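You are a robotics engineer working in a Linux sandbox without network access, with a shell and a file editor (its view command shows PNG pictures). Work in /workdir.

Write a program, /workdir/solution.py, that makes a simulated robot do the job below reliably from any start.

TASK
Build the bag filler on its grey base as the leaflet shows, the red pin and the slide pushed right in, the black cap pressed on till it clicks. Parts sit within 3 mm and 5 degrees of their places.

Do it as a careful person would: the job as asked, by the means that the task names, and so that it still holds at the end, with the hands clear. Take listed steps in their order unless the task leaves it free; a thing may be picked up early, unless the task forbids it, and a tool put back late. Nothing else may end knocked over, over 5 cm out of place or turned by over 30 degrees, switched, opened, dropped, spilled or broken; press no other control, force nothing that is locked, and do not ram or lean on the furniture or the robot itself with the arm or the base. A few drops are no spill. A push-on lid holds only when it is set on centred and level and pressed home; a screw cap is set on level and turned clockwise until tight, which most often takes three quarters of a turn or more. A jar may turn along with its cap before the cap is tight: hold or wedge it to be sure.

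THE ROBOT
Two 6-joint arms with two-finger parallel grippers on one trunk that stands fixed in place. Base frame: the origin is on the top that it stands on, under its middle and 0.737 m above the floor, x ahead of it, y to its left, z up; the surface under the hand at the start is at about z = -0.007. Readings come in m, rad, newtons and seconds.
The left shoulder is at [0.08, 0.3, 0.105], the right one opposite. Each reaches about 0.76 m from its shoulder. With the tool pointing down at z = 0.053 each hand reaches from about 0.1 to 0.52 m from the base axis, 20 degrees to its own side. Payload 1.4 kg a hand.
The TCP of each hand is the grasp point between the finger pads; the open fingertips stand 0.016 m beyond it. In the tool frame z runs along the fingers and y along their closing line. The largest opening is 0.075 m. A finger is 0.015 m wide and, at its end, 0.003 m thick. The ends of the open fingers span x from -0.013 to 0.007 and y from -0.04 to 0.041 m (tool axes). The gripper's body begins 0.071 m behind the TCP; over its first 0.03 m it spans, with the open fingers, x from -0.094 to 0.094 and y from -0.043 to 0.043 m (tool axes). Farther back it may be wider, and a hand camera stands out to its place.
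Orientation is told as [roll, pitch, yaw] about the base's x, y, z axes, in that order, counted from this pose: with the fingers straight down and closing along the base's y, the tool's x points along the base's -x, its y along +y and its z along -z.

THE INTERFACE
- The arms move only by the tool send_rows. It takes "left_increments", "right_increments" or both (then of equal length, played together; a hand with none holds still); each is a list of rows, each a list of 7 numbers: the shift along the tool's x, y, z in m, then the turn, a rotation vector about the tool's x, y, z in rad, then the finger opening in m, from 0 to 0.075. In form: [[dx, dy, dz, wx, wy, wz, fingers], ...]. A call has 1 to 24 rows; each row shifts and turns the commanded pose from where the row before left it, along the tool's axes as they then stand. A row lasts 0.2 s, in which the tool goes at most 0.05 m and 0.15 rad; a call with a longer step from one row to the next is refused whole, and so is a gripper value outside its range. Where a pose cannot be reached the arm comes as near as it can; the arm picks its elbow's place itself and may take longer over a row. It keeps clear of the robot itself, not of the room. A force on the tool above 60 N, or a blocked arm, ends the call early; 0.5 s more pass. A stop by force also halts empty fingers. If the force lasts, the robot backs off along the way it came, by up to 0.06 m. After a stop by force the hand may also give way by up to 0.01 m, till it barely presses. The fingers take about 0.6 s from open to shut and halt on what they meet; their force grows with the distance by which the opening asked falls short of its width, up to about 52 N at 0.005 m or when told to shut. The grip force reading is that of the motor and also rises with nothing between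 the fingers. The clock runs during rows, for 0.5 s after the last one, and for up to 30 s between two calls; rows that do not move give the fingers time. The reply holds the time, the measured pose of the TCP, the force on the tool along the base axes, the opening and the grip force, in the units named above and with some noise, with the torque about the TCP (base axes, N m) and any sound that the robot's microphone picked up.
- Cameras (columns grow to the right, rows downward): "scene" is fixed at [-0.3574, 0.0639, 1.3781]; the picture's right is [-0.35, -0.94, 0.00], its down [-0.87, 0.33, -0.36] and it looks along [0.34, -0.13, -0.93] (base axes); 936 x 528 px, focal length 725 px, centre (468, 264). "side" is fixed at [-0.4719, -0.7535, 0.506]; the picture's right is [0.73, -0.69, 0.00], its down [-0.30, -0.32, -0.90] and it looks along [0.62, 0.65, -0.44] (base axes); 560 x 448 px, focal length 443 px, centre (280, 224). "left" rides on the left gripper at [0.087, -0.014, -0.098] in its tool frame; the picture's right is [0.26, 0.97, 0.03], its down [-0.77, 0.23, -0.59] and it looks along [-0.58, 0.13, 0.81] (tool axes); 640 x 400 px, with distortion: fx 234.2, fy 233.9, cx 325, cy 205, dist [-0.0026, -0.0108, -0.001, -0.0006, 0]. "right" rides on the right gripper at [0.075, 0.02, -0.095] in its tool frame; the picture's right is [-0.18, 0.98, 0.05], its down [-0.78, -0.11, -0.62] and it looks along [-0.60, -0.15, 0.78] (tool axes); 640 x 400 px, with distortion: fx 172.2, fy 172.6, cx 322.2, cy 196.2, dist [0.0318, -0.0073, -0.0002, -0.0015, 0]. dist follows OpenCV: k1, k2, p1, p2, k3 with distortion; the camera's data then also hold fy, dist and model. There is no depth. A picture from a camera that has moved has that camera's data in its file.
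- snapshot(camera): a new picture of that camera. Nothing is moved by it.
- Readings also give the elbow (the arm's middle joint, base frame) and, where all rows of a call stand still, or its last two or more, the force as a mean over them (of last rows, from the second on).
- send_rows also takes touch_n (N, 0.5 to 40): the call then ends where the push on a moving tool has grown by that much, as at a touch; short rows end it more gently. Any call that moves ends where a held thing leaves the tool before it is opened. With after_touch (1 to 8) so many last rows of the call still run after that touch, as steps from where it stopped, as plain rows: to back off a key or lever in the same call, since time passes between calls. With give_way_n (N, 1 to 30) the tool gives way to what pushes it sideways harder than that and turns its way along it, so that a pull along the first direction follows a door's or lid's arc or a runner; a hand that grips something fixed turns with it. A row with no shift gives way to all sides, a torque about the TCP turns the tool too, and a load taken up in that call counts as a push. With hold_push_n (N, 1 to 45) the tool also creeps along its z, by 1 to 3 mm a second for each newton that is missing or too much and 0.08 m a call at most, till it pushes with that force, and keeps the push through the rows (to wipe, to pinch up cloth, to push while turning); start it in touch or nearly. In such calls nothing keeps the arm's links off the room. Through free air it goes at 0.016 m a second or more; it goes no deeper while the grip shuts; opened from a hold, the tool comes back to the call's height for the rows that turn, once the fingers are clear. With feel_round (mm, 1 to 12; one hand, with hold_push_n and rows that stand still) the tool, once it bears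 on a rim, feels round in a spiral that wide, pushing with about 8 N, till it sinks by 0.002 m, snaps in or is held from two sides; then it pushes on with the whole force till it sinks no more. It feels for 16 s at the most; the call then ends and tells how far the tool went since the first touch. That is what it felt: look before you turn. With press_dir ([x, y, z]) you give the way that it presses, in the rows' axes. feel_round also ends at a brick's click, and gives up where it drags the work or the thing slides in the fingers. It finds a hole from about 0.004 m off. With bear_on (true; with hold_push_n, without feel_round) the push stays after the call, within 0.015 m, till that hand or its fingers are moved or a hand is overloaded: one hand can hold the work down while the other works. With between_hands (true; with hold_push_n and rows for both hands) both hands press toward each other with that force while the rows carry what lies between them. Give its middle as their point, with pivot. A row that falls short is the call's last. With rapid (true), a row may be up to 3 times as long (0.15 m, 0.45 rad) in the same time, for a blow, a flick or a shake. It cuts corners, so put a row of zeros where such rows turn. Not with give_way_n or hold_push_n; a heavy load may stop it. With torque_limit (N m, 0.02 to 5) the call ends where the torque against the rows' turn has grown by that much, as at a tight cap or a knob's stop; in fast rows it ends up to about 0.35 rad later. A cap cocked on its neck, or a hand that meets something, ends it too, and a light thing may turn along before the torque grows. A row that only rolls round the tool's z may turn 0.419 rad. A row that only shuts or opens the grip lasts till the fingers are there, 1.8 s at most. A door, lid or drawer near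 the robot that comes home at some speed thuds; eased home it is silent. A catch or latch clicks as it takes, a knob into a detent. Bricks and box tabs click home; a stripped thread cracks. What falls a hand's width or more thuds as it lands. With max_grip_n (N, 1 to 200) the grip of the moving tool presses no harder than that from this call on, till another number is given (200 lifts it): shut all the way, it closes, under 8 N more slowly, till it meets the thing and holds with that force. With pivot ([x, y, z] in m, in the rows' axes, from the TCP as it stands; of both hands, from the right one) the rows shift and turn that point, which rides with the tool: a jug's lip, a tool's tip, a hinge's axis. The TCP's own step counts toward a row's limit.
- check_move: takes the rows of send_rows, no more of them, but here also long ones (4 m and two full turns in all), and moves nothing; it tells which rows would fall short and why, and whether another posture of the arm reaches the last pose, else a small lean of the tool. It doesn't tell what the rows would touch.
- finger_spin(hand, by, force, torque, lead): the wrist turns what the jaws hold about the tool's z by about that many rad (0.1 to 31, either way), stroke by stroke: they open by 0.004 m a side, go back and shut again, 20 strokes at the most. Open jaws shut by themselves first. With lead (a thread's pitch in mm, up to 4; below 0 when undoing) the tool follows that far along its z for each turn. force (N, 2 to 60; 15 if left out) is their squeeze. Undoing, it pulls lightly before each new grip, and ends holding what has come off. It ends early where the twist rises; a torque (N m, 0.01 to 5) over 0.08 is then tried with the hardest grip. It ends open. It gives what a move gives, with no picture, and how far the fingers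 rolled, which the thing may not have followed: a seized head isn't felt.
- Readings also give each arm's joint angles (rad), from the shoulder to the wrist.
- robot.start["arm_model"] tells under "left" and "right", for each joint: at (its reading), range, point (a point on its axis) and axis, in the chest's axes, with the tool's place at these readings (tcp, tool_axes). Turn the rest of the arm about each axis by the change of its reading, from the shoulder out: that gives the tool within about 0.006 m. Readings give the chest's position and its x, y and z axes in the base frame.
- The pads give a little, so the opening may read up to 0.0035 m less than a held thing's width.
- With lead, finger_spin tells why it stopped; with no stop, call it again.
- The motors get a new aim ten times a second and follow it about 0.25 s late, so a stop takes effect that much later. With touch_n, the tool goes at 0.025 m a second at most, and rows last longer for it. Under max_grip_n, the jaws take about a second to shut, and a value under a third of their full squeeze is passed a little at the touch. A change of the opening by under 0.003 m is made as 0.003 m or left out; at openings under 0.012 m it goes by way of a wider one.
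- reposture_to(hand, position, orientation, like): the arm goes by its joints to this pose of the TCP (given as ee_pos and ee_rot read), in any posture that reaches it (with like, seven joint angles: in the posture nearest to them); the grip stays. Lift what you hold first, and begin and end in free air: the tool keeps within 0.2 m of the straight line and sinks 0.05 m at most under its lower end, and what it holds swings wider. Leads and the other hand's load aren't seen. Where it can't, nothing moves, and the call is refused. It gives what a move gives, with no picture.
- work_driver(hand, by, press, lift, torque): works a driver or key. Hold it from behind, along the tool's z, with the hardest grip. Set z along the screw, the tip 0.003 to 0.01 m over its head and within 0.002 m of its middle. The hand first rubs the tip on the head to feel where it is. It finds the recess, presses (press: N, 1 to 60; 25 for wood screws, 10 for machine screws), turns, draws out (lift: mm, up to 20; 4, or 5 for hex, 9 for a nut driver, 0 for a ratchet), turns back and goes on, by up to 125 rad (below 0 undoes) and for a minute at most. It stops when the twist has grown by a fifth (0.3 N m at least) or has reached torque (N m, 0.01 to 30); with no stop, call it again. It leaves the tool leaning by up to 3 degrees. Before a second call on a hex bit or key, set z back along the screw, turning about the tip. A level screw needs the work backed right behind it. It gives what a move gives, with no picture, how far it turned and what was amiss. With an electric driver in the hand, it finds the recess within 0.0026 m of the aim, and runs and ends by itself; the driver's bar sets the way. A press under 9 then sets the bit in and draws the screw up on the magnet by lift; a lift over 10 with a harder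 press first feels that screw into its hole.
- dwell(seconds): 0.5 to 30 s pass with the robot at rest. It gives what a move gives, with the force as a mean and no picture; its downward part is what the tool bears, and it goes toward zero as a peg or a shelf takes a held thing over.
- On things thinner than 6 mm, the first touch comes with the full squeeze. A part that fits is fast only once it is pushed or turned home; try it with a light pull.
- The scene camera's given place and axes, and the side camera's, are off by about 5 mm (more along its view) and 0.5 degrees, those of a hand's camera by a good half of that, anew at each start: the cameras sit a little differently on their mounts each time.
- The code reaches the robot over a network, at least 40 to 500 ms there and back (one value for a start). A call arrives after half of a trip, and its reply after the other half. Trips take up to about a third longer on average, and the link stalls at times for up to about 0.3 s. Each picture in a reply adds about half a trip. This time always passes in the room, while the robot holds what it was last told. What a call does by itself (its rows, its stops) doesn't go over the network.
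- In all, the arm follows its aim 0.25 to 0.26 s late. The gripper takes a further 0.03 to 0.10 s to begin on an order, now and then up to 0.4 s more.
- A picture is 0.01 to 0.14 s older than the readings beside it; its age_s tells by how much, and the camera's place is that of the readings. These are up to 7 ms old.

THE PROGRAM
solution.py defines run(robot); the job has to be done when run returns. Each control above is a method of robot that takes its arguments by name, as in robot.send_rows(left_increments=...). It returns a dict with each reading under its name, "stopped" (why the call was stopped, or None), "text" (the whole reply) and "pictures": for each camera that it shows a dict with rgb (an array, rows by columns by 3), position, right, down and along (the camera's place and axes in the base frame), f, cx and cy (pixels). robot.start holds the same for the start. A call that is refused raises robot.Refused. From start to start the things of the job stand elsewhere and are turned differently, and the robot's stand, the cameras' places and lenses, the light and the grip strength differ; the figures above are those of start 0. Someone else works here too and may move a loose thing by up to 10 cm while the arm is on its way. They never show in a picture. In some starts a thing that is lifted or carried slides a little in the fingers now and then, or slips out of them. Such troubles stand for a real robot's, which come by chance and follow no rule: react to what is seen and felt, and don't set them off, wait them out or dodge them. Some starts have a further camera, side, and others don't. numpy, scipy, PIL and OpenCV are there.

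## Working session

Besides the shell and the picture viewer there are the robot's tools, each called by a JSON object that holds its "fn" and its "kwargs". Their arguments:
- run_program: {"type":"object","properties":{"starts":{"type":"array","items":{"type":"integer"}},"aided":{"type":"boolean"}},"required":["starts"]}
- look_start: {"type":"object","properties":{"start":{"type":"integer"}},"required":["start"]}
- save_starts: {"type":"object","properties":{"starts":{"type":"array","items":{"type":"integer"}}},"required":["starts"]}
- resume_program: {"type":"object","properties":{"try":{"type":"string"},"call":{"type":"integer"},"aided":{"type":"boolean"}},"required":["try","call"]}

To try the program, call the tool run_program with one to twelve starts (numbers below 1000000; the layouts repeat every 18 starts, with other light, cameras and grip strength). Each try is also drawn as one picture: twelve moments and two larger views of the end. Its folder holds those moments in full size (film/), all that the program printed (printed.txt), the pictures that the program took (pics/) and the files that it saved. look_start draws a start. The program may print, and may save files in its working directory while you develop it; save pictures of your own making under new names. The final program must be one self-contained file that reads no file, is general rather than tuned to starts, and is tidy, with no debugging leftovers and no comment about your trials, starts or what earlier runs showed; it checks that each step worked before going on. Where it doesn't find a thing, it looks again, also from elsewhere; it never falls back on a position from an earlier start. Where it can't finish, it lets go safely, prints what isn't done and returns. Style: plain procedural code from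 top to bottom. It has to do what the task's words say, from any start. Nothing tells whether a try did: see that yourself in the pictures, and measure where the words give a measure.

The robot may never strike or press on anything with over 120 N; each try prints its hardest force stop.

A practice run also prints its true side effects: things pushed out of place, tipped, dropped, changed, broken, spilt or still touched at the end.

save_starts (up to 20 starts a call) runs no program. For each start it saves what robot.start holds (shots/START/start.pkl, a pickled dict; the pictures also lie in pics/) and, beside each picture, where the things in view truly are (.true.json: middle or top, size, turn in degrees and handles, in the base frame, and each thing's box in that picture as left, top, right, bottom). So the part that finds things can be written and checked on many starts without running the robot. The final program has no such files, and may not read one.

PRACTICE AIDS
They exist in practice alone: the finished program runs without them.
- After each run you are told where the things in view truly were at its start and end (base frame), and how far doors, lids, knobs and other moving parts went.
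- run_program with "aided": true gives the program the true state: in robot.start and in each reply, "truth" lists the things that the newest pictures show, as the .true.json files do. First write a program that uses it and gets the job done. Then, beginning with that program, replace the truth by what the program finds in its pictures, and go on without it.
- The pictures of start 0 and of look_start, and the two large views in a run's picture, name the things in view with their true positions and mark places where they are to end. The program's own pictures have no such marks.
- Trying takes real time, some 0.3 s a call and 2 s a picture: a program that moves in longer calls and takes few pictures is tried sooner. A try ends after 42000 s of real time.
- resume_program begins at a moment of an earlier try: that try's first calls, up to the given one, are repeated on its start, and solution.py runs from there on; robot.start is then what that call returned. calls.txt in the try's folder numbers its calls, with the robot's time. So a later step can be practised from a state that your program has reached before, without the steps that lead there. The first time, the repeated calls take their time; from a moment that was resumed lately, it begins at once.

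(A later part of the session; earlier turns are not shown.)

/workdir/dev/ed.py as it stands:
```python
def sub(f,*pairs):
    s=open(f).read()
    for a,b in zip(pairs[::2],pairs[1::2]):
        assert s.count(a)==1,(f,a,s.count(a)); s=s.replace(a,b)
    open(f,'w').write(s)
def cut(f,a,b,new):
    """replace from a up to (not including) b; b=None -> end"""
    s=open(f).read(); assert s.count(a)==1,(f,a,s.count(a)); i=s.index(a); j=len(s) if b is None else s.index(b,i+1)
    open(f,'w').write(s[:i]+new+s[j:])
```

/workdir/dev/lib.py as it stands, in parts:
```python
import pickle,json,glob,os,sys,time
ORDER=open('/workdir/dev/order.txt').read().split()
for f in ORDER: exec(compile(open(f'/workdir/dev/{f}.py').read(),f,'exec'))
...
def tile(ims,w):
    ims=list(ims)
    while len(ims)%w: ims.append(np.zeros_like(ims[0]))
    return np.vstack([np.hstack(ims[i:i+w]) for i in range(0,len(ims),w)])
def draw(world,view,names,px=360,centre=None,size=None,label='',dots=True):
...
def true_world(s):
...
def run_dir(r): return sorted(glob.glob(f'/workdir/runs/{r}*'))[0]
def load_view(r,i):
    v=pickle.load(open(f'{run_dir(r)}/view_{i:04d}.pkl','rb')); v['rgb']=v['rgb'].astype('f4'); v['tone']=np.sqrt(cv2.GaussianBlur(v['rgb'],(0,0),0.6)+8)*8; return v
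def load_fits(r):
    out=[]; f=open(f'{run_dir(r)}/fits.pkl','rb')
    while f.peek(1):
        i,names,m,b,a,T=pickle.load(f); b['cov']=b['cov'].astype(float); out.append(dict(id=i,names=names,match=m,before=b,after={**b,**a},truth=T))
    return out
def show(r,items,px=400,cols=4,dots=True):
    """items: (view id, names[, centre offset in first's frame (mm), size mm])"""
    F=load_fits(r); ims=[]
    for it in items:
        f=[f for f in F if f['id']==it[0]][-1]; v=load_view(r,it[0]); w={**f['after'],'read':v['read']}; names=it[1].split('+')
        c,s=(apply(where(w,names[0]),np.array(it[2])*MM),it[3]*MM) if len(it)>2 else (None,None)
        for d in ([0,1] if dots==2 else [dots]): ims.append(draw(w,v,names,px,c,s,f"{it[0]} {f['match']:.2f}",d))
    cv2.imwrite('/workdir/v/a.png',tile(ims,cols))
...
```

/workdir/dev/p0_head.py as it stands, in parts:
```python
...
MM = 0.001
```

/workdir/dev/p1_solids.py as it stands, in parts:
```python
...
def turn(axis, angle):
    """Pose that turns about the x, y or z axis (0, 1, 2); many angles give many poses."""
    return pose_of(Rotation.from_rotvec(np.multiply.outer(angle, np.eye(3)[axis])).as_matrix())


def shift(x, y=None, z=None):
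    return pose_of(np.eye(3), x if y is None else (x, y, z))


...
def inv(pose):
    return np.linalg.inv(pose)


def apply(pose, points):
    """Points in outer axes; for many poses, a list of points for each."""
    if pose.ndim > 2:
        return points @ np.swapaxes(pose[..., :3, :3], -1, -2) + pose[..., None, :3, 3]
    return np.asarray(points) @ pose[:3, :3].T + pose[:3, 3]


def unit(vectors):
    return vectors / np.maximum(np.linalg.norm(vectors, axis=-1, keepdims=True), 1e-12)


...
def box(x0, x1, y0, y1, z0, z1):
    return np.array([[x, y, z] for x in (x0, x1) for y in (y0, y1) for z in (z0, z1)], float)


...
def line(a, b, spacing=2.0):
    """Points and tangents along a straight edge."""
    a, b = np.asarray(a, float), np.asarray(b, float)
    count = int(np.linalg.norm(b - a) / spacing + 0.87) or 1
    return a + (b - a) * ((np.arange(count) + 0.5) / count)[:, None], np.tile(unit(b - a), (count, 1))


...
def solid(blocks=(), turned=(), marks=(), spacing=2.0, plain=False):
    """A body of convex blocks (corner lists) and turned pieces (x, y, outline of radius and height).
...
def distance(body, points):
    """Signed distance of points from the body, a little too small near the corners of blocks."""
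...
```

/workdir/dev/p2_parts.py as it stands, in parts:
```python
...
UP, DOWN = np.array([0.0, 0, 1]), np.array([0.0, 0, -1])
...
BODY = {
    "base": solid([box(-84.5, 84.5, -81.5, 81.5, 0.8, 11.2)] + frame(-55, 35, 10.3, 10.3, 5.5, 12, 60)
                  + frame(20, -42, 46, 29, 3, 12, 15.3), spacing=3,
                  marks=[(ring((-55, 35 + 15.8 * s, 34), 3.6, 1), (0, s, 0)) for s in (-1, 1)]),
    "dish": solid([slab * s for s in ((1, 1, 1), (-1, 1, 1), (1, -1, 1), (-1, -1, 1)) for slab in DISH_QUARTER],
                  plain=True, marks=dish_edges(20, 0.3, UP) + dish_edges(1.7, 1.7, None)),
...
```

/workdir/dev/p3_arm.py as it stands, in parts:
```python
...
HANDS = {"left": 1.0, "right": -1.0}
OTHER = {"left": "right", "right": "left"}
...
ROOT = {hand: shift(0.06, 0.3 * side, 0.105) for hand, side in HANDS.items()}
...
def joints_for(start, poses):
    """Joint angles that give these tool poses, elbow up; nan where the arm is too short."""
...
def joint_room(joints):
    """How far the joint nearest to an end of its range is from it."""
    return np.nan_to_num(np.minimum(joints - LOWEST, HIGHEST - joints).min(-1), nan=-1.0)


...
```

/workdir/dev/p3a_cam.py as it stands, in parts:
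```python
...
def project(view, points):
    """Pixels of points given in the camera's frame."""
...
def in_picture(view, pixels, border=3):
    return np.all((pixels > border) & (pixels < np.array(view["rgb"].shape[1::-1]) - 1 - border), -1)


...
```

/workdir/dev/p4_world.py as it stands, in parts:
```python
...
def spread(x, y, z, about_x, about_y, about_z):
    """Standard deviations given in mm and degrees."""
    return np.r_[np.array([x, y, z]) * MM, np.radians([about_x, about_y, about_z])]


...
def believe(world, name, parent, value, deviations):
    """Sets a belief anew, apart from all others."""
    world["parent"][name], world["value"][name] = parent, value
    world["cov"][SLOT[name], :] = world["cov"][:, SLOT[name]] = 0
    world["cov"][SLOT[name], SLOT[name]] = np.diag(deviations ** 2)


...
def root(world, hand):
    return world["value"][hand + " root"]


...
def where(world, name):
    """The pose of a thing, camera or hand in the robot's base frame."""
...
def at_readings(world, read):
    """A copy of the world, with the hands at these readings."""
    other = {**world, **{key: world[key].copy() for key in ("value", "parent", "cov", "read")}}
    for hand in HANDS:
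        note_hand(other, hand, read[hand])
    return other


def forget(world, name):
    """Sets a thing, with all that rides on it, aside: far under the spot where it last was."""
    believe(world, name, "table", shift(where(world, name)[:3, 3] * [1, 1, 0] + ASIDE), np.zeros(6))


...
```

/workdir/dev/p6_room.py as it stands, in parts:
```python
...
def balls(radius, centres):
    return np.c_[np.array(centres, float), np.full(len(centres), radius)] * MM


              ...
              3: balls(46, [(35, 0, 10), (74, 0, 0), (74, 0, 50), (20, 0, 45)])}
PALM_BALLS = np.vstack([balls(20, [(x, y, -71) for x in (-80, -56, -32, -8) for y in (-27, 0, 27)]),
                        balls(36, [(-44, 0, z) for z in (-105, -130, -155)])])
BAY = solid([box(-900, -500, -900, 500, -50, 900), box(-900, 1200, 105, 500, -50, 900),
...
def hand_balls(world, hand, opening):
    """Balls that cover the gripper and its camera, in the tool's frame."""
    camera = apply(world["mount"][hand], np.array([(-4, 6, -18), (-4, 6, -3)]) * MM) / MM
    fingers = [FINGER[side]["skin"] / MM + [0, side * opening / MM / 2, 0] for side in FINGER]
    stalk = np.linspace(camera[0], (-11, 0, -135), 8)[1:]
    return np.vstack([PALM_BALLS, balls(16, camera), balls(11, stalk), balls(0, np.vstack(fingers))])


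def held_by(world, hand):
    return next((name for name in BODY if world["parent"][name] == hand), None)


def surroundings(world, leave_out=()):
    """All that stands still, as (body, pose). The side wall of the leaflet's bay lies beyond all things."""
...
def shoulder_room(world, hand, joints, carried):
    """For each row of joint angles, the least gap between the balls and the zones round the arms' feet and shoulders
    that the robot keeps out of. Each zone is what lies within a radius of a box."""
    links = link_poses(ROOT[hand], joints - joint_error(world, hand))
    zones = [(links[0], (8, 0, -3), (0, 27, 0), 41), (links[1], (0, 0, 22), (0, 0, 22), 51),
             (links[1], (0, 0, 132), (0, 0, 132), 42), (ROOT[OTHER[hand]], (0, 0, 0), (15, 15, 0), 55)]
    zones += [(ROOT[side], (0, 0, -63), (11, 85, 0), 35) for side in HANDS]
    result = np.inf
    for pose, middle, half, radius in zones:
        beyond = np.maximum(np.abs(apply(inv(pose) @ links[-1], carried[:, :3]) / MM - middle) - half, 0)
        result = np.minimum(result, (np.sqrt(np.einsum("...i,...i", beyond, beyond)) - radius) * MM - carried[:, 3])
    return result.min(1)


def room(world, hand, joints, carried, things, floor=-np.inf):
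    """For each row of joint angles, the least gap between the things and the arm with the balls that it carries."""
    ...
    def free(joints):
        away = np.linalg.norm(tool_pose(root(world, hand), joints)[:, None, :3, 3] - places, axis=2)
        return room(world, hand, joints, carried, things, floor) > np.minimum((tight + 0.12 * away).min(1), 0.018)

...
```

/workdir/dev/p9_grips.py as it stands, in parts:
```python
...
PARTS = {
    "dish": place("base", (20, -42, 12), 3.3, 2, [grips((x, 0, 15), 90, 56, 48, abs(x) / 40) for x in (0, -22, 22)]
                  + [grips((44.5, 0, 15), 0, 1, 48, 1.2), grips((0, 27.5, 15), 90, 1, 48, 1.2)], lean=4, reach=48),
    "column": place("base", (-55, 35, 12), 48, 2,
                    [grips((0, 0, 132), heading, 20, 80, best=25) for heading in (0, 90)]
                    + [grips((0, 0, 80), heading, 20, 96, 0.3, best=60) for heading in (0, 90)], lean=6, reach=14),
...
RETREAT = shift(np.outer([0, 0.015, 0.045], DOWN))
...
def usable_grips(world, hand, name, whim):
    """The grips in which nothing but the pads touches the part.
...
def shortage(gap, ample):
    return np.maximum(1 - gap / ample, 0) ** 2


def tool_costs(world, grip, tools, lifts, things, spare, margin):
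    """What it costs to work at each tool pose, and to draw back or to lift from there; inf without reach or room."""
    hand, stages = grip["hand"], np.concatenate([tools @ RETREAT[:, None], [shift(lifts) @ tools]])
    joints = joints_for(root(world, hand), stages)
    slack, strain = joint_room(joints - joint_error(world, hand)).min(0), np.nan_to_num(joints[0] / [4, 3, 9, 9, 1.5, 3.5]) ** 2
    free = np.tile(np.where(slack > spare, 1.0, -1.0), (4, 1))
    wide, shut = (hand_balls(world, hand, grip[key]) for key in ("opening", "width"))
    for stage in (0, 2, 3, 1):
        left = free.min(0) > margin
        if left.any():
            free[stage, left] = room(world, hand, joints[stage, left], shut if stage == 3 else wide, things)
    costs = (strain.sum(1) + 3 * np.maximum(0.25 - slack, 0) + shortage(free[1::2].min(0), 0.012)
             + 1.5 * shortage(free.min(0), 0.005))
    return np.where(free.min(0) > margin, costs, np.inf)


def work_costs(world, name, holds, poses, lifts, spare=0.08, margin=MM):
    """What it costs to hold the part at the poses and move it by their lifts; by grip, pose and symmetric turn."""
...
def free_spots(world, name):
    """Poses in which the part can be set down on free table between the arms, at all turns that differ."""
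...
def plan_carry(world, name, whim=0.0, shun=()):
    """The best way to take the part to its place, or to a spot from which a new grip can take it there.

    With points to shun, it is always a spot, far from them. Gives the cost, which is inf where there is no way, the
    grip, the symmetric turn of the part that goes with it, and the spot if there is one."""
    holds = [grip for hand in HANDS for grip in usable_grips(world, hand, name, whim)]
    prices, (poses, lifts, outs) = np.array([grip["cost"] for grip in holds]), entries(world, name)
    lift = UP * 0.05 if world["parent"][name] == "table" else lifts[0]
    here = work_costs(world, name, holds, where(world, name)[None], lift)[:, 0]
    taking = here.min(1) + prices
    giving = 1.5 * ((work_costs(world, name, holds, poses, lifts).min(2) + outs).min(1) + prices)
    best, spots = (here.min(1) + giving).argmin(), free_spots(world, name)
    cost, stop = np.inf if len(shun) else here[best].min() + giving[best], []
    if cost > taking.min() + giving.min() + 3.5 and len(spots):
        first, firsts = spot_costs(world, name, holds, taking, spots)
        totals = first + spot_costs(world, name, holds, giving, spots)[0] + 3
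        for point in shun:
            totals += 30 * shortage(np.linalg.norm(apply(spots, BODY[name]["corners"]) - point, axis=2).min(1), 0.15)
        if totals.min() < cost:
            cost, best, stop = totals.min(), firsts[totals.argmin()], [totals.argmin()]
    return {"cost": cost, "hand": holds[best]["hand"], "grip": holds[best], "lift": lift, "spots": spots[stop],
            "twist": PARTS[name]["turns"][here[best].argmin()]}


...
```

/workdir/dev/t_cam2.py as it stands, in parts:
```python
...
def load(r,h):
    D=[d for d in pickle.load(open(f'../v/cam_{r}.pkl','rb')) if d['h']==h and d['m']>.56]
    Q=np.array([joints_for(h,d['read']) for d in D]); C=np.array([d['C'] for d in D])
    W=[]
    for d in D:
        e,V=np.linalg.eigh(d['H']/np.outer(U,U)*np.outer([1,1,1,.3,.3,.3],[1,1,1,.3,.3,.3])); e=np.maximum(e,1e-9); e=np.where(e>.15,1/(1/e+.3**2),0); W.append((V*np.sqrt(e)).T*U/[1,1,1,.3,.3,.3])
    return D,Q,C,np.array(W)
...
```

View /workdir/v/a.png

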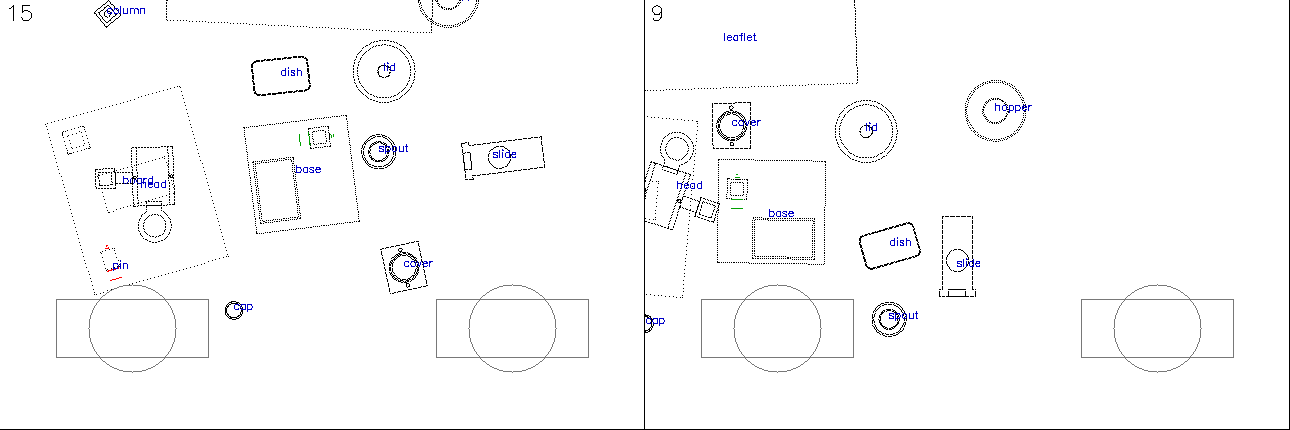

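```bash
cd /workdir/dev; cat > t.py <<'EOF'
from lib import *
import lib
w=true_world(15)
for n in ('dish','column'): believe(w,n,PARTS[n]['parent'],PARTS[n]['pose'],spread(1,1,1,1,1,1)); w['built'].append(n)
n='head'; S=free_spots(w,n); print(len(S), np.unique(apply(S,BODY[n]['middle'][None])[:,0,:2].round(2),axis=0).tolist())
n='pin'
holds=[g for h in HANDS for g in usable_grips(w,h,n,0)]
for spare,margin in ((.08,1),(.04,1),(.02,1),(.08,-2),(.08,-5),(.03,-2)):
    c=work_costs(w,n,holds,where(w,n)[None],UP*.05,spare,margin*MM)[:,0]; i,j=np.unravel_index(c.argmin(),c.shape); g=holds[i]; T=where(w,n)@PARTS[n]['turns'][j]@g['pose']
    print(spare,margin,np.isfinite(c).sum(),c.min(),g['hand'],T[:3,2],T[:3,0],joints_for(ROOT[g['hand']],T))
for lift in (.03,.02):
    c=work_costs(w,n,holds,where(w,n)[None],UP*lift)[:,0]; print(lift,np.isfinite(c).sum())
w2=at_readings(w,w['read']); forget(w2,'head')
c=work_costs(w2,n,holds,where(w,n)[None],UP*.05)[:,0]
for k in np.argsort(c.ravel())[:np.isfinite(c).sum()][:25]:
    i,j=np.unravel_index(k,c.shape); g=holds[i]; T=where(w,n)@PARTS[n]['turns'][j]@g['pose']; q=joints_for(root(w,g['hand']),T@RETREAT)
    print(round(c[i,j],1),g['hand'],T[:3,2],T[:3,0],q[0],room(w,g['hand'],q,hand_balls(w,g['hand'],g['opening']),[(BODY['head'],where(w,'head'))])*1e3)
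print(where(w,'pin'))
EOF
export OMP_NUM_THREADS=1 OPENBLAS_NUM_THREADS=1; time python3 t.py; ls ../shots/15/pics
```

```text
0 []
0.08 1 0 inf left [-0.91 -0.26 -0.31] [ 0.3   0.09 -0.95] [ 0.29  0.53  0.6   1.7   0.01 -3.14]
0.04 1 0 inf left [-0.91 -0.26 -0.31] [ 0.3   0.09 -0.95] [ 0.29  0.53  0.6   1.7   0.01 -3.14]
0.02 1 0 inf left [-0.91 -0.26 -0.31] [ 0.3   0.09 -0.95] [ 0.29  0.53  0.6   1.7   0.01 -3.14]
0.08 -2 0 inf left [-0.91 -0.26 -0.31] [ 0.3   0.09 -0.95] [ 0.29  0.53  0.6   1.7   0.01 -3.14]
0.08 -5 6 6.519688845472633 left [-0.18  0.62 -0.77] [-0.96 -0.28 -0.  ] [-0.41 -0.07  0.95  1.18  0.52 -0.83]
0.03 -2 1 3.7628552324495184 left [-0.39 -0.55 -0.73] [-0.89  0.02  0.46] [ 0.57  0.29  0.71  1.28 -0.25  0.54]
0.03 0
0.02 0
1.1 left [-0.27  0.44 -0.86] [-0.93 -0.34  0.12] [-0.2  -0.12  0.92  1.16  0.38 -0.6 ] [-9.32  3.54 22.5 ]
1.4 left [-0.48  0.19 -0.86] [-0.84 -0.39  0.38] [ 0.06  0.07  0.83  1.18  0.22 -0.35] [-0.24 -6.44  2.64]
1.5 left [-0.48  0.19 -0.86] [-0.84 -0.39  0.38] [ 0.05  0.06  0.82  1.19  0.22 -0.36] [-1.48 -3.93  5.21]
1.5 left [-0.48  0.19 -0.86] [-0.84 -0.39  0.38] [ 0.06  0.08  0.82  1.18  0.22 -0.35] [-2.98 -6.44  2.64]
1.5 left [-0.48  0.19 -0.86] [-0.84 -0.39  0.38] [ 0.06  0.07  0.81  1.19  0.22 -0.35] [-4.39 -3.87  5.21]
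1.6 left [-0.4   0.39 -0.83] [-0.89 -0.4   0.24] [-0.12  0.02  0.86  1.19  0.34 -0.56] [-14.08  -8.35  16.63]
1.7 left [-0.4   0.39 -0.83] [-0.89 -0.4   0.24] [-0.12  0.03  0.85  1.19  0.34 -0.56] [-13.36  -8.35  16.63]
1.7 left [-0.27  0.44 -0.86] [-0.93 -0.34  0.12] [-0.2  -0.11  0.91  1.16  0.39 -0.59] [-9.32  3.54 25.4 ]
1.7 left [-0.31  0.57 -0.76] [-0.93 -0.36  0.11] [-0.32  0.04  0.88  1.21  0.46 -0.78] [-12.87  -8.8   13.96]
1.8 left [-0.18  0.62 -0.77] [-0.96 -0.28 -0.  ] [-0.41 -0.06  0.93  1.19  0.52 -0.82] [-7.32  0.71 19.16]
1.9 left [-0.31  0.57 -0.76] [-0.93 -0.36  0.11] [-0.31  0.05  0.87  1.21  0.47 -0.78] [-15.78  -8.8   13.96]
[[ 0.28  0.    0.96  0.14]
 [-0.96  0.    0.28  0.33]
 [ 0.   -1.    0.    0.02]
 [ 0.    0.    0.    1.  ]]
000_left.json
000_left.png
000_left.true.json
000_right.json
000_right.png
000_right.true.json
000_scene.json
000_scene.png
000_scene.true.json
000_side.json
000_side.png
000_side.true.json
real	0m5.115s
user	0m4.834s
sys	0m0.200s
```

View /workdir/shots/15/pics/000_scene.png

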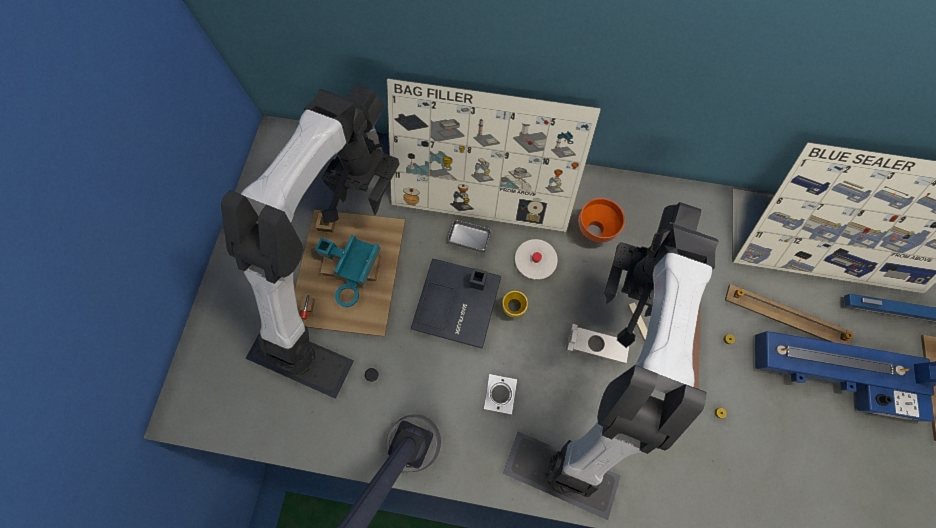

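```bash
cd /workdir/dev; sed -n 1,42p p2_parts.py
```

```text
# ---------------------------------------------------------------- the things, in mm, each in its own frame

UP, DOWN = np.array([0.0, 0, 1]), np.array([0.0, 0, -1])


DISH_QUARTER = [np.array([(0, 0, 0), (41, 0, 0), (41, 20, 0), (37, 24, 0), (0, 24, 0),
                          (0, 0, 4), (44.6, 0, 4), (44.6, 21.5, 4), (38.5, 27.6, 4), (0, 27.6, 4)])] + [
    np.array([(x - inner * (x > 0), y - inner * (y > 0), z) for x, y in ends for inner in (0, 1) for z in (4, 19.9)])
    for ends in (((0, 27.6), (38.5, 27.6)), ((38.5, 27.6), (44.6, 21.5)), ((44.6, 21.5), (44.6, 0)))]


def dish_edges(height, inset, facing):
    """The dish's rounded outline at one height; it faces outward where no other way is given."""
    radius, edges = 9.7 - inset, []
    for quarter, (x, y) in enumerate(((1, 1), (-1, 1), (-1, -1), (1, -1))):
        edges.append(ring((35.3 * x, 18.3 * y, height), radius, 2, 2, quarter * np.pi / 2, (quarter + 1) * np.pi / 2))
    for s in (-1, 1):
        edges.append(line((35.3 * s, (inset - 28) * s, height), (-35.3 * s, (inset - 28) * s, height))[:2])
        edges.append(line(((45 - inset) * s, 18.3 * s, height), ((45 - inset) * s, -18.3 * s, height))[:2])
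    return [(edge, unit(edge[0] * [1, 2, 0]) if facing is None else facing) for edge in edges]


def finger(side):
    """A finger, with its inner face at y = 0."""
    blade = [(-6, 0, 16), (6.5, 0, 16), (-6, 2.5, 16), (6.5, 2.5, 16), (-45, 0, -34), (6.7, 0, -14), (6.7, 7.5, -14),
             (-29, 7.5, -14), (6.7, 0, -34), (6.7, 15, -34), (-45, 13, -34)]
    root = [(-45, 0, -34), (6.7, 0, -34), (6.7, 15, -34), (-45, 13, -34), (7, 22.5, -51), (7, 28, -62), (7, 3, -62),
            (-70, 0, -62), (-70, 26, -62), (-60, 0, -52)]
    edges = [((-5.4, 0, 16), (-45.6, 1.3, -33.6)), ((6.5, 1.6, 16), (6.7, 7.1, -14)),
             ((6.7, 7.1, -14), (7.1, 22.2, -51.2)), ((7.1, 22.2, -51.2), (1.2, 28.1, -61)),
             ((-5.4, 0, 16), (6.5, 1.6, 16))] + [((1.2, 28.1, -61), (6.5, 5.1, -63.2))] * (side < 0)
    flip = np.array([1, side, 1])
    return solid([blade * flip, root * flip], plain=True,
                 marks=[(line(a * flip, b * flip, 2.5), (20, 0, -20)) for a, b in edges])


SHEET = [(-210, -96, 0), (210, -96, 0), (210, 52, 263), (-210, 52, 263)]
BODY = {
    "base": solid([box(-84.5, 84.5, -81.5, 81.5, 0.8, 11.2)] + frame(-55, 35, 10.3, 10.3, 5.5, 12, 60)
                  + frame(20, -42, 46, 29, 3, 12, 15.3), spacing=3,
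                  marks=[(ring((-55, 35 + 15.8 * s, 34), 3.6, 1), (0, s, 0)) for s in (-1, 1)]),
    "dish": solid([slab * s for s in ((1, 1, 1), (-1, 1, 1), (1, -1, 1), (-1, -1, 1)) for slab in DISH_QUARTER],
```

```bash
cd /workdir/dev; cat > t2.py <<'EOF'
from ed import *
sub('p6_room.py','''PALM_BALLS = np.vstack([balls(20, [(x, y, -71) for x in (-80, -56, -32, -8) for y in (-27, 0, 27)]),
                        balls(36, [(-44, 0, z) for z in (-105, -130, -155)])])''','''PALM_BALLS = np.vstack([balls(20, [(x, y, -78) for x in (-80, -56, -32, -8) for y in (-27, 0, 27)]),
                        balls(36, [(-44, 0, z) for z in (-105, -130, -155)])])
GUARD_BALLS = PALM_BALLS[:12] + [0, 0, 7 * MM, 0]''',
'''    result = np.inf
    for pose, middle''','''    result, carried = np.inf, np.vstack([carried, GUARD_BALLS])
    for pose, middle''')
EOF
python3 t2.py; cat >> t.py <<'EOF'
for k in np.argsort(c.ravel())[:3]:
    i,j=np.unravel_index(k,c.shape); g=holds[i]; T=where(w,n)@PARTS[n]['turns'][j]@g['pose']; B=hand_balls(w,g['hand'],g['opening'])
    for R in RETREAT:
        P=apply(inv(where(w,'head'))@T@R,B[:,:3]); d=distance(BODY['head'],P)-B[:,3]; print(d.min()*1e3,B[d.argmin()]*1e3,P[d.argmin()]*1e3)
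EOF
export OMP_NUM_THREADS=1 OPENBLAS_NUM_THREADS=1; time python3 t.py
```

```text
0 []
0.08 1 0 inf left [-0.91 -0.26 -0.31] [ 0.3   0.09 -0.95] [ 0.29  0.53  0.6   1.7   0.01 -3.14]
0.04 1 0 inf left [-0.91 -0.26 -0.31] [ 0.3   0.09 -0.95] [ 0.29  0.53  0.6   1.7   0.01 -3.14]
0.02 1 0 inf left [-0.91 -0.26 -0.31] [ 0.3   0.09 -0.95] [ 0.29  0.53  0.6   1.7   0.01 -3.14]
0.08 -2 0 inf left [-0.91 -0.26 -0.31] [ 0.3   0.09 -0.95] [ 0.29  0.53  0.6   1.7   0.01 -3.14]
0.08 -5 6 4.816470558710153 left [-0.27  0.44 -0.86] [-0.93 -0.34  0.12] [-0.2  -0.12  0.92  1.17  0.38 -0.6 ]
0.03 -2 1 4.8038457530256515 left [-0.39 -0.55 -0.73] [-0.89  0.02  0.46] [ 0.57  0.29  0.71  1.28 -0.25  0.54]
0.03 0
0.02 0
1.1 left [-0.27  0.44 -0.86] [-0.93 -0.34  0.12] [-0.2  -0.12  0.92  1.16  0.38 -0.6 ] [-3.32  9.55 22.5 ]
1.4 left [-0.48  0.19 -0.86] [-0.84 -0.39  0.38] [ 0.06  0.07  0.83  1.18  0.22 -0.35] [-3.36 -4.75  8.65]
1.5 left [-0.55 -0.   -0.84] [-0.79 -0.32  0.52] [ 0.2   0.18  0.75  1.22  0.1  -0.16] [ -1.75 -10.     1.47]
1.5 left [-0.48  0.19 -0.86] [-0.84 -0.39  0.38] [ 0.05  0.06  0.82  1.19  0.22 -0.36] [-4.77 -5.36 11.22]
1.5 left [-0.48  0.19 -0.86] [-0.84 -0.39  0.38] [ 0.06  0.08  0.82  1.18  0.22 -0.35] [-6.27 -4.19  8.65]
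1.5 left [-0.48  0.19 -0.86] [-0.84 -0.39  0.38] [ 0.06  0.07  0.81  1.19  0.22 -0.35] [-7.68 -5.6  11.22]
1.6 left [-0.4   0.39 -0.83] [-0.89 -0.4   0.24] [-0.12  0.02  0.86  1.19  0.34 -0.56] [-15.01  -2.52  18.25]
1.7 left [-0.4   0.39 -0.83] [-0.89 -0.4   0.24] [-0.12  0.03  0.85  1.19  0.34 -0.56] [-15.01  -2.52  17.7 ]
1.7 left [-0.27  0.44 -0.86] [-0.93 -0.34  0.12] [-0.2  -0.11  0.91  1.16  0.39 -0.59] [-3.32  9.55 25.4 ]
1.7 left [-0.31  0.57 -0.76] [-0.93 -0.36  0.11] [-0.32  0.04  0.88  1.21  0.46 -0.78] [-13.84  -3.49  19.07]
1.8 left [-0.55 -0.   -0.84] [-0.79 -0.32  0.52] [ 0.2   0.17  0.76  1.22  0.1  -0.17] [ 1.16 -7.09  1.47]
1.8 left [-0.18  0.62 -0.77] [-0.96 -0.28 -0.  ] [-0.41 -0.06  0.93  1.19  0.52 -0.82] [-4.28  5.81 19.16]
1.9 left [-0.31  0.57 -0.76] [-0.93 -0.36  0.11] [-0.31  0.05  0.87  1.21  0.47 -0.78] [-14.57  -3.49  19.07]
[[ 0.28  0.    0.96  0.14]
 [-0.96  0.    0.28  0.33]
 [ 0.   -1.    0.    0.02]
 [ 0.    0.    0.    1.  ]]
-3.3160352126686727 [-80. -27. -78.  20.] [ 48.41 -52.12  69.18]
9.547924348632646 [-80. -27. -78.  20.] [ 55.11 -48.29  82.05]
27.353714293414903 [-54.38 -31.88 -44.5    0.  ] [ 65.51 -72.35  79.7 ]
-3.360639917681121 [-56. -27. -78.  20.] [ 32.82 -61.64  59.19]
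-4.746374441393739 [-80. -27. -78.  20.] [ 27.35 -34.12  62.89]
8.646064576282201 [-80. -27. -78.  20.] [ 33.49 -20.01  88.65]
-1.7512450561720794 [-80. -27. -78.  20.] [ 13.35 -33.65  43.89]
-9.998309572854913 [-80. -27. -78.  20.] [ 13.57 -25.4   56.42]
1.4740327749622368 [-80. -27. -78.  20.] [14.01 -8.91 81.47]
real	0m5.238s
user	0m4.873s
sys	0m0.213s
```

```bash
cd /workdir/dev; cat > t.py <<'EOF'
from lib import *
r='018'; F=load_fits(r); C=[]
for f in F:
    if f['id'] is None or f['match']<.55: continue
    w=f['after']
    for h in HANDS:
        if held_by(w,h):
            v=pickle.load(open(f"{run_dir(r)}/view_{f['id']:04d}.pkl",'rb'))
            if v['camera']==OTHER[h]+' camera':
                w={**w,'read':v['read']}; c=apply(where(w,h),np.array([-.045,0,-.075])); cam=where(w,v['camera']); p=apply(inv(cam),c)
                if in_picture(v,project(v,p[None]),45)[0]: C.append((f['id'],h,w,apply(inv(where(w,h)),cam[:3,3])))
C=list({c[0]:c for c in C}.values()); ims=[]
for i,h,w,e in C[:8]:
    v=load_view(r,i); c=apply(where(w,h),np.array([-.04,0,-.065])); px=450; size=.2; im=draw(w,v,['base'],px,c,size,f'{i} {(e*1e3).round()}',False); cam=where(w,v['camera'])
    im=(255*(im/255.)**.6).astype('u1')
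    E=cam[:3,3]; z=unit(c-E); x=unit(np.cross(z,[0.001,0,1])); y=np.cross(z,x)
    P=np.vstack([line(a,b,4)[0] for a,b in (((-94,-43,-71),(-94,43,-71)),((-94,-43,-71),(0,-43,-71)),((-94,43,-71),(0,43,-71)))])*MM
    d=apply(where(w,h),P)-E; d=d/(d@z)[:,None]*np.linalg.norm(c-E)
    for u,vv in zip(d@x,d@y): cv2.circle(im,(int((u/size+.5)*px),int((vv/size+.5)*px)),1,(0,0,255),-1)
    ims.append(im)
print(len(C)); cv2.imwrite('../v/a.png',tile(ims,4))
EOF
export OMP_NUM_THREADS=1 OPENBLAS_NUM_THREADS=1; mkdir -p /tmp/old && cp bak8/*.py order.txt /tmp/old/ && sed -i 's#/workdir/dev/#/tmp/old/#g' /tmp/old/lib.py && cp t.py /tmp/old/ && cd /tmp/old && python3 t.py
```

```text
15
```

View /workdir/v/a.png

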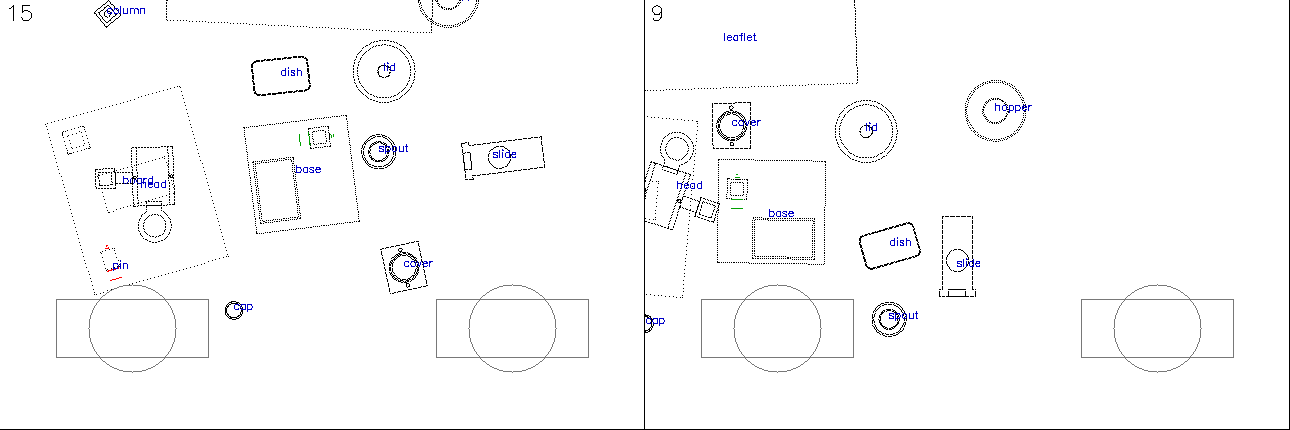

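```bash
cd /tmp/old; sed -i "s#'../v/a.png'#'/workdir/v/a.png'#" t.py; export OMP_NUM_THREADS=1 OPENBLAS_NUM_THREADS=1; python3 t.py
```

```text
15
```

View /workdir/v/a.png

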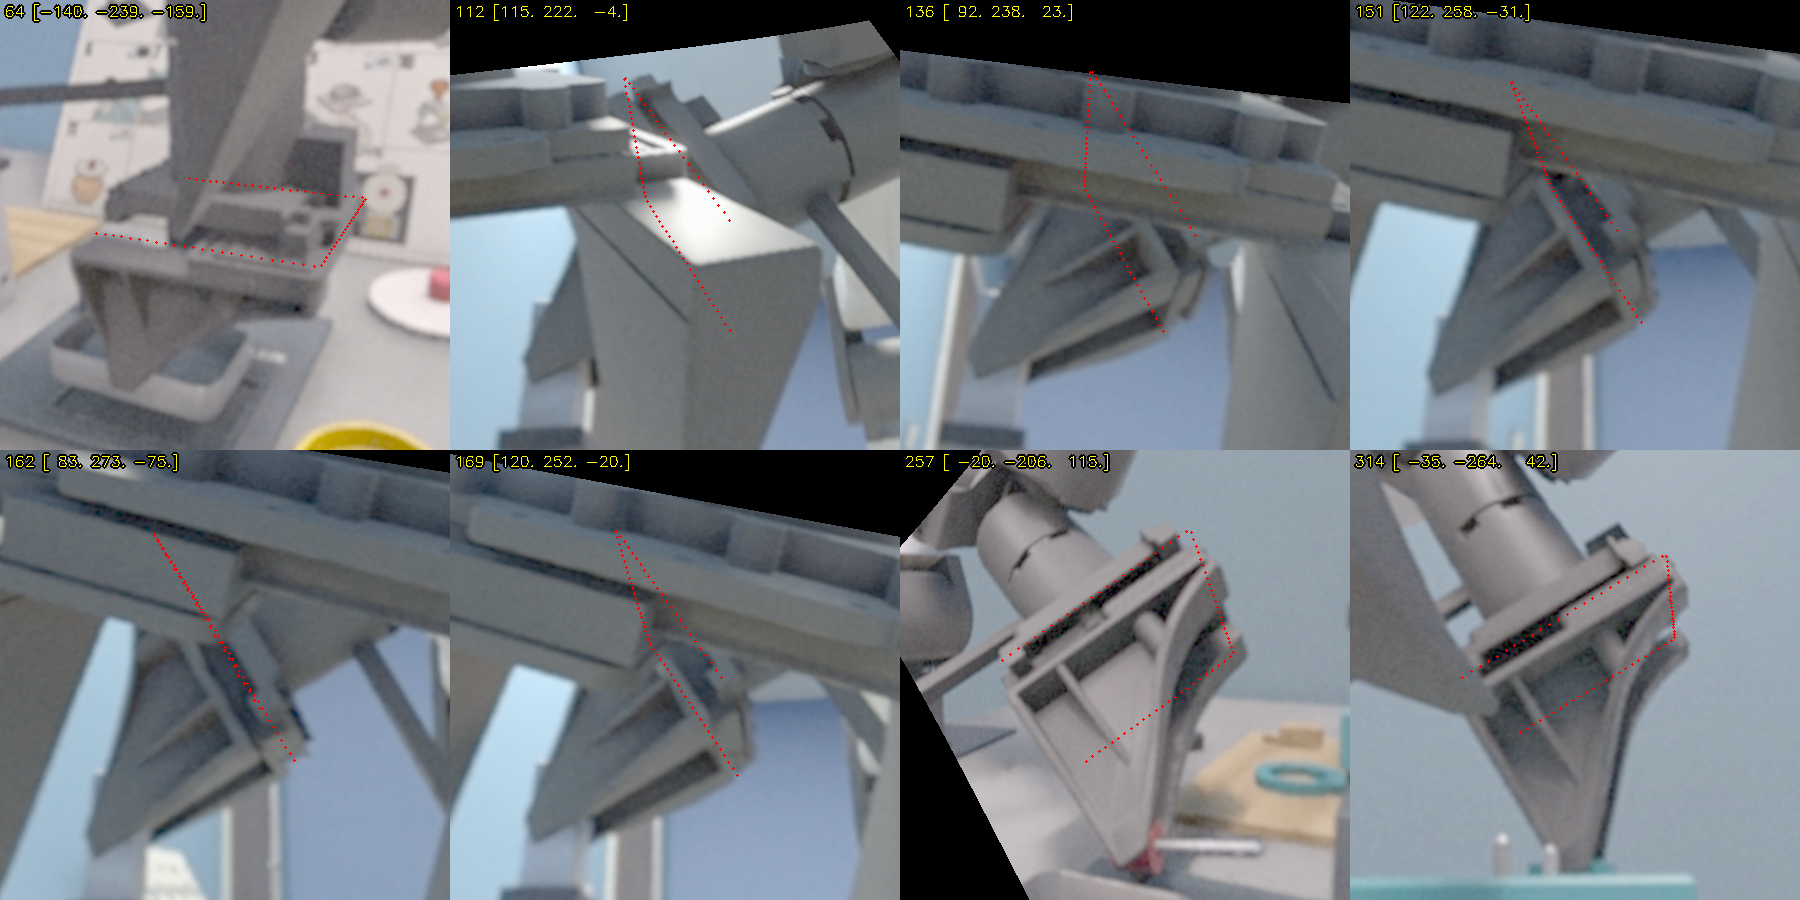

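```bash
cd /workdir/dev; cat > t2.py <<'EOF'
from ed import *
sub('p6_room.py','(x, y, -78)','(x, y, -71)','''
GUARD_BALLS = PALM_BALLS[:12] + [0, 0, 7 * MM, 0]''','','''    result, carried = np.inf, np.vstack([carried, GUARD_BALLS])
''','''    result = np.inf
''')
sub('p2_parts.py','''    edges = [((-5.4, 0, 16), (-45.6''','''    edges = [((-5.4, 0, 16), (-45.6''','solid([blade * flip, root * flip], plain','solid([blade * flip, root * flip, box(-91, -60, 0, 24, -66, -58) * flip], plain')
EOF
python3 t2.py; cat > t.py <<'EOF'
from lib import *
for s in (15,105):
  w=true_world(s); n='pin'; h='left'; P=where(w,n); rng=np.random.default_rng(0); things=surroundings(w,[n])
  for z,depth in ((6,8),(3,8),(3,11)):
    tilt=rng.uniform(-80,80,30000); tw=rng.uniform(0,6.28,30000); fl=rng.integers(0,2,30000)*np.pi
    level=shift(0,0,z*MM)@turn(0,np.pi/2)@turn(2,-np.pi/2)@turn(1,np.pi)
    T=P@turn(2,tw)@level@turn(2,fl)@turn(1,np.radians(tilt))@shift(0,0,-depth*MM)
    S=np.concatenate([T@RETREAT[:,None],[shift(0,0,.03)@T]]); q=joints_for(root(w,h),S); sl=joint_room(q).min(0); ok=np.flatnonzero(sl>.02); B=hand_balls(w,h,.028)
    f=np.array([room(w,h,q[k,ok],B,things) for k in range(4)]); 
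    for i in np.argsort(-f.min(0))[[0,5,20]]: print(s,z,depth,f[:,i]*1e3,'slack %.2f tilt %.0f'%(sl[ok[i]],tilt[ok[i]]),T[ok[i],:3,2],q[0,ok[i]])
EOF
export OMP_NUM_THREADS=1 OPENBLAS_NUM_THREADS=1; time python3 t.py
```

```text
15 6 8 [-1.63  2.5   3.9   3.88] slack 0.07 tilt 32 [-0.38 -0.58 -0.72] [ 0.59  0.31  0.72  1.28 -0.27  0.58]
15 6 8 [-1.78  0.74 -0.69  4.08] slack 0.07 tilt 34 [-0.42 -0.57 -0.71] [ 0.57  0.34  0.7   1.29 -0.25  0.56]
15 6 8 [-3.04 -3.5  -2.76  4.37] slack 0.15 tilt 31 [-0.52 -0.03 -0.85] [ 0.22  0.15  0.77  1.2   0.08 -0.12]
15 3 8 [-1.26  4.85 12.4   2.61] slack 0.16 tilt -2 [-0.13  0.58 -0.8 ] [-0.4  -0.15  0.98  1.16  0.5  -0.78]
15 3 8 [-1.82  3.09 -0.05  3.18] slack 0.07 tilt 34 [-0.41 -0.57 -0.71] [ 0.57  0.33  0.72  1.28 -0.26  0.57]
15 3 8 [-2.64 -3.53 -2.35  5.6 ] slack 0.15 tilt 29 [-0.52  0.07 -0.85] [ 0.15  0.12  0.8   1.19  0.15 -0.24]
15 3 11 [-0.57  2.76  1.98  5.06] slack 0.06 tilt 34 [-0.41 -0.58 -0.7 ] [ 0.58  0.33  0.7   1.3  -0.26  0.58]
15 3 11 [-1.12 -0.53  8.67  4.98] slack 0.16 tilt 25 [-0.46  0.1  -0.88] [ 0.12  0.04  0.82  1.18  0.16 -0.25]
15 3 11 [-1.77 -2.84  1.93  5.76] slack 0.15 tilt 28 [-0.51  0.05 -0.86] [ 0.16  0.11  0.79  1.2   0.13 -0.21]
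105 6 8 [-1.51  0.24 -0.38  2.59] slack 0.08 tilt 34 [-0.43 -0.53 -0.73] [ 0.54  0.31  0.71  1.27 -0.23  0.51]
105 6 8 [-1.89  1.65  0.83  6.33] slack 0.07 tilt 33 [-0.4  -0.58 -0.71] [ 0.58  0.33  0.7   1.29 -0.27  0.58]
105 6 8 [-3.88 -2.78 -0.51  3.64] slack 0.16 tilt 29 [-0.51  0.03 -0.86] [ 0.18  0.12  0.79  1.19  0.12 -0.19]
105 3 8 [-1.6   3.1  -1.09  3.31] slack 0.07 tilt 34 [-0.43 -0.55 -0.71] [ 0.56  0.32  0.71  1.28 -0.24  0.54]
105 3 8 [-1.97  3.94 12.38  0.23] slack 0.16 tilt -2 [-0.13  0.59 -0.79] [-0.41 -0.14  0.98  1.16  0.51 -0.79]
105 3 8 [-4.3   4.71 14.82  0.36] slack 0.17 tilt 1 [-0.17  0.53 -0.83] [-0.33 -0.17  0.97  1.15  0.46 -0.71]
105 3 11 [-0.35  3.92  5.81  5.24] slack 0.07 tilt 32 [-0.38 -0.58 -0.72] [ 0.6   0.3   0.72  1.29 -0.27  0.59]
105 3 11 [-1.7   7.34 12.84  2.4 ] slack 0.15 tilt -2 [-0.14  0.58 -0.8 ] [-0.41 -0.15  0.97  1.17  0.5  -0.78]
105 3 11 [-2.45 -3.91  4.25  3.01] slack 0.15 tilt 26 [-0.49  0.11 -0.86] [ 0.11  0.08  0.8   1.19  0.17 -0.27]
real	0m48.931s
user	0m36.144s
sys	0m11.525s
```

```bash
cd /workdir/dev; cat > t2.py <<'EOF'
from ed import *
sub('p9_grips.py','''             + 1.5 * shortage(free.min(0), 0.005))''','''             + 1.5 * shortage(free.min(0), 0.005) + 4 * (free.min(0) < MM))''',
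'where(world, name)[None], lift)[:, 0]','where(world, name)[None], lift, 0.06, -4 * MM)[:, 0]')
EOF
python3 t2.py; export OMP_NUM_THREADS=1 OPENBLAS_NUM_THREADS=1; time python3 t_plan.py 15 105 9 117; time python3 t_find.py 0 1 4 9
```

```text
dish column pin head cap spout slide cover hopper lid
15 l16:0.7 | l40:2.6 | l66>r82:2.4 s3 p0.6 | l32:2.3 | r32:1.6 p7.6/29 | r8>l24:0.7 | r32:2.1 p0.4 | l24:1.2 | r32:1.1 | r40:2.0 53s
15 l16:0.7 | l32:1.4 | l66>r82:2.4 s3 p0.6 | l32:2.3 | r32:1.7 p7.6/29 | r8>l24:0.7 | r32:2.1 p0.4 | l24:1.2 | r32:1.1 | r40:2.0 53s
 9 l8:0.6 | l40:3.0 | [head 5.8]l0>l66:3.8 s6 p1.0 | l24:1.6 | l24:1.6 p4.1/12 | l16:1.0 | r0>l24:2.4 p1.3 | l16:1.5 | l40:1.5 | l40:2.6 54s
 9 l8:0.6 | l40:3.0 | [head 5.8]l0>l66:3.3 s6 p1.0 | l24:1.6 | l24:1.6 p4.1/12 | l16:1.0 | r0>l24:2.4 p1.3 | l16:1.5 | l40:1.5 | l40:2.6 54s
[0, 1, 4, 9]
hopper/s0 t1 true 0 120 122 84 | false 0 0 0 0
spout/s0  t1 true 104 144 136 144 | false 0 0 0 0
lid/s0    t1 true 0 122 123 121 | false 0 0 0 0
head/s0   t3 true 117 106 113 100 | false 0 0 0 0
base/s0   t2 true 71 68 70 77 | false 65~ 0 0 0
board/s   t5 true 172 162 183 148 | false 0 107~ 127~ 85~
leaflet/s t3 true 242 221 247 239 | false 153 120 0 0
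hopper/s1 t2 true 139 | false 0
lid/s1    t2 true 156 | false 0
base/s1   t7 true 112 95 103 104 | false 0 0 0 54
slide     t7 true 114 128 124 123 | false 0 0 0 0
cover     t5 true 112 113 116 113 | false 0 0 0 0
dish      t5 true 94 143 111 138 | false 102 0 0 0
       0 WRONG[173.  61.   0.] 0.94(#16 v2) 1.02(#16 v2)
column    t5 true 89 73 82 104 | false 0 0 43 0
cap       t2 true 126 88 124 107 | false 0 63 0 0
pin       t1 true 0 0 0 0 | false 0 0 0 0
real	1m48.250s
user	3m18.941s
sys	0m9.775s

real	1m45.096s
user	3m19.714s
sys	0m1.591s
```

```bash
cd /tmp/old; cat > t.py <<'EOF'
from lib import *
show('021_start0',[(43,'dish',(0,0,10),260),(46,'dish',(0,0,10),200)],450,4,2)
EOF
export OMP_NUM_THREADS=1 OPENBLAS_NUM_THREADS=1; python3 t.py
```

```text
(no output)
```

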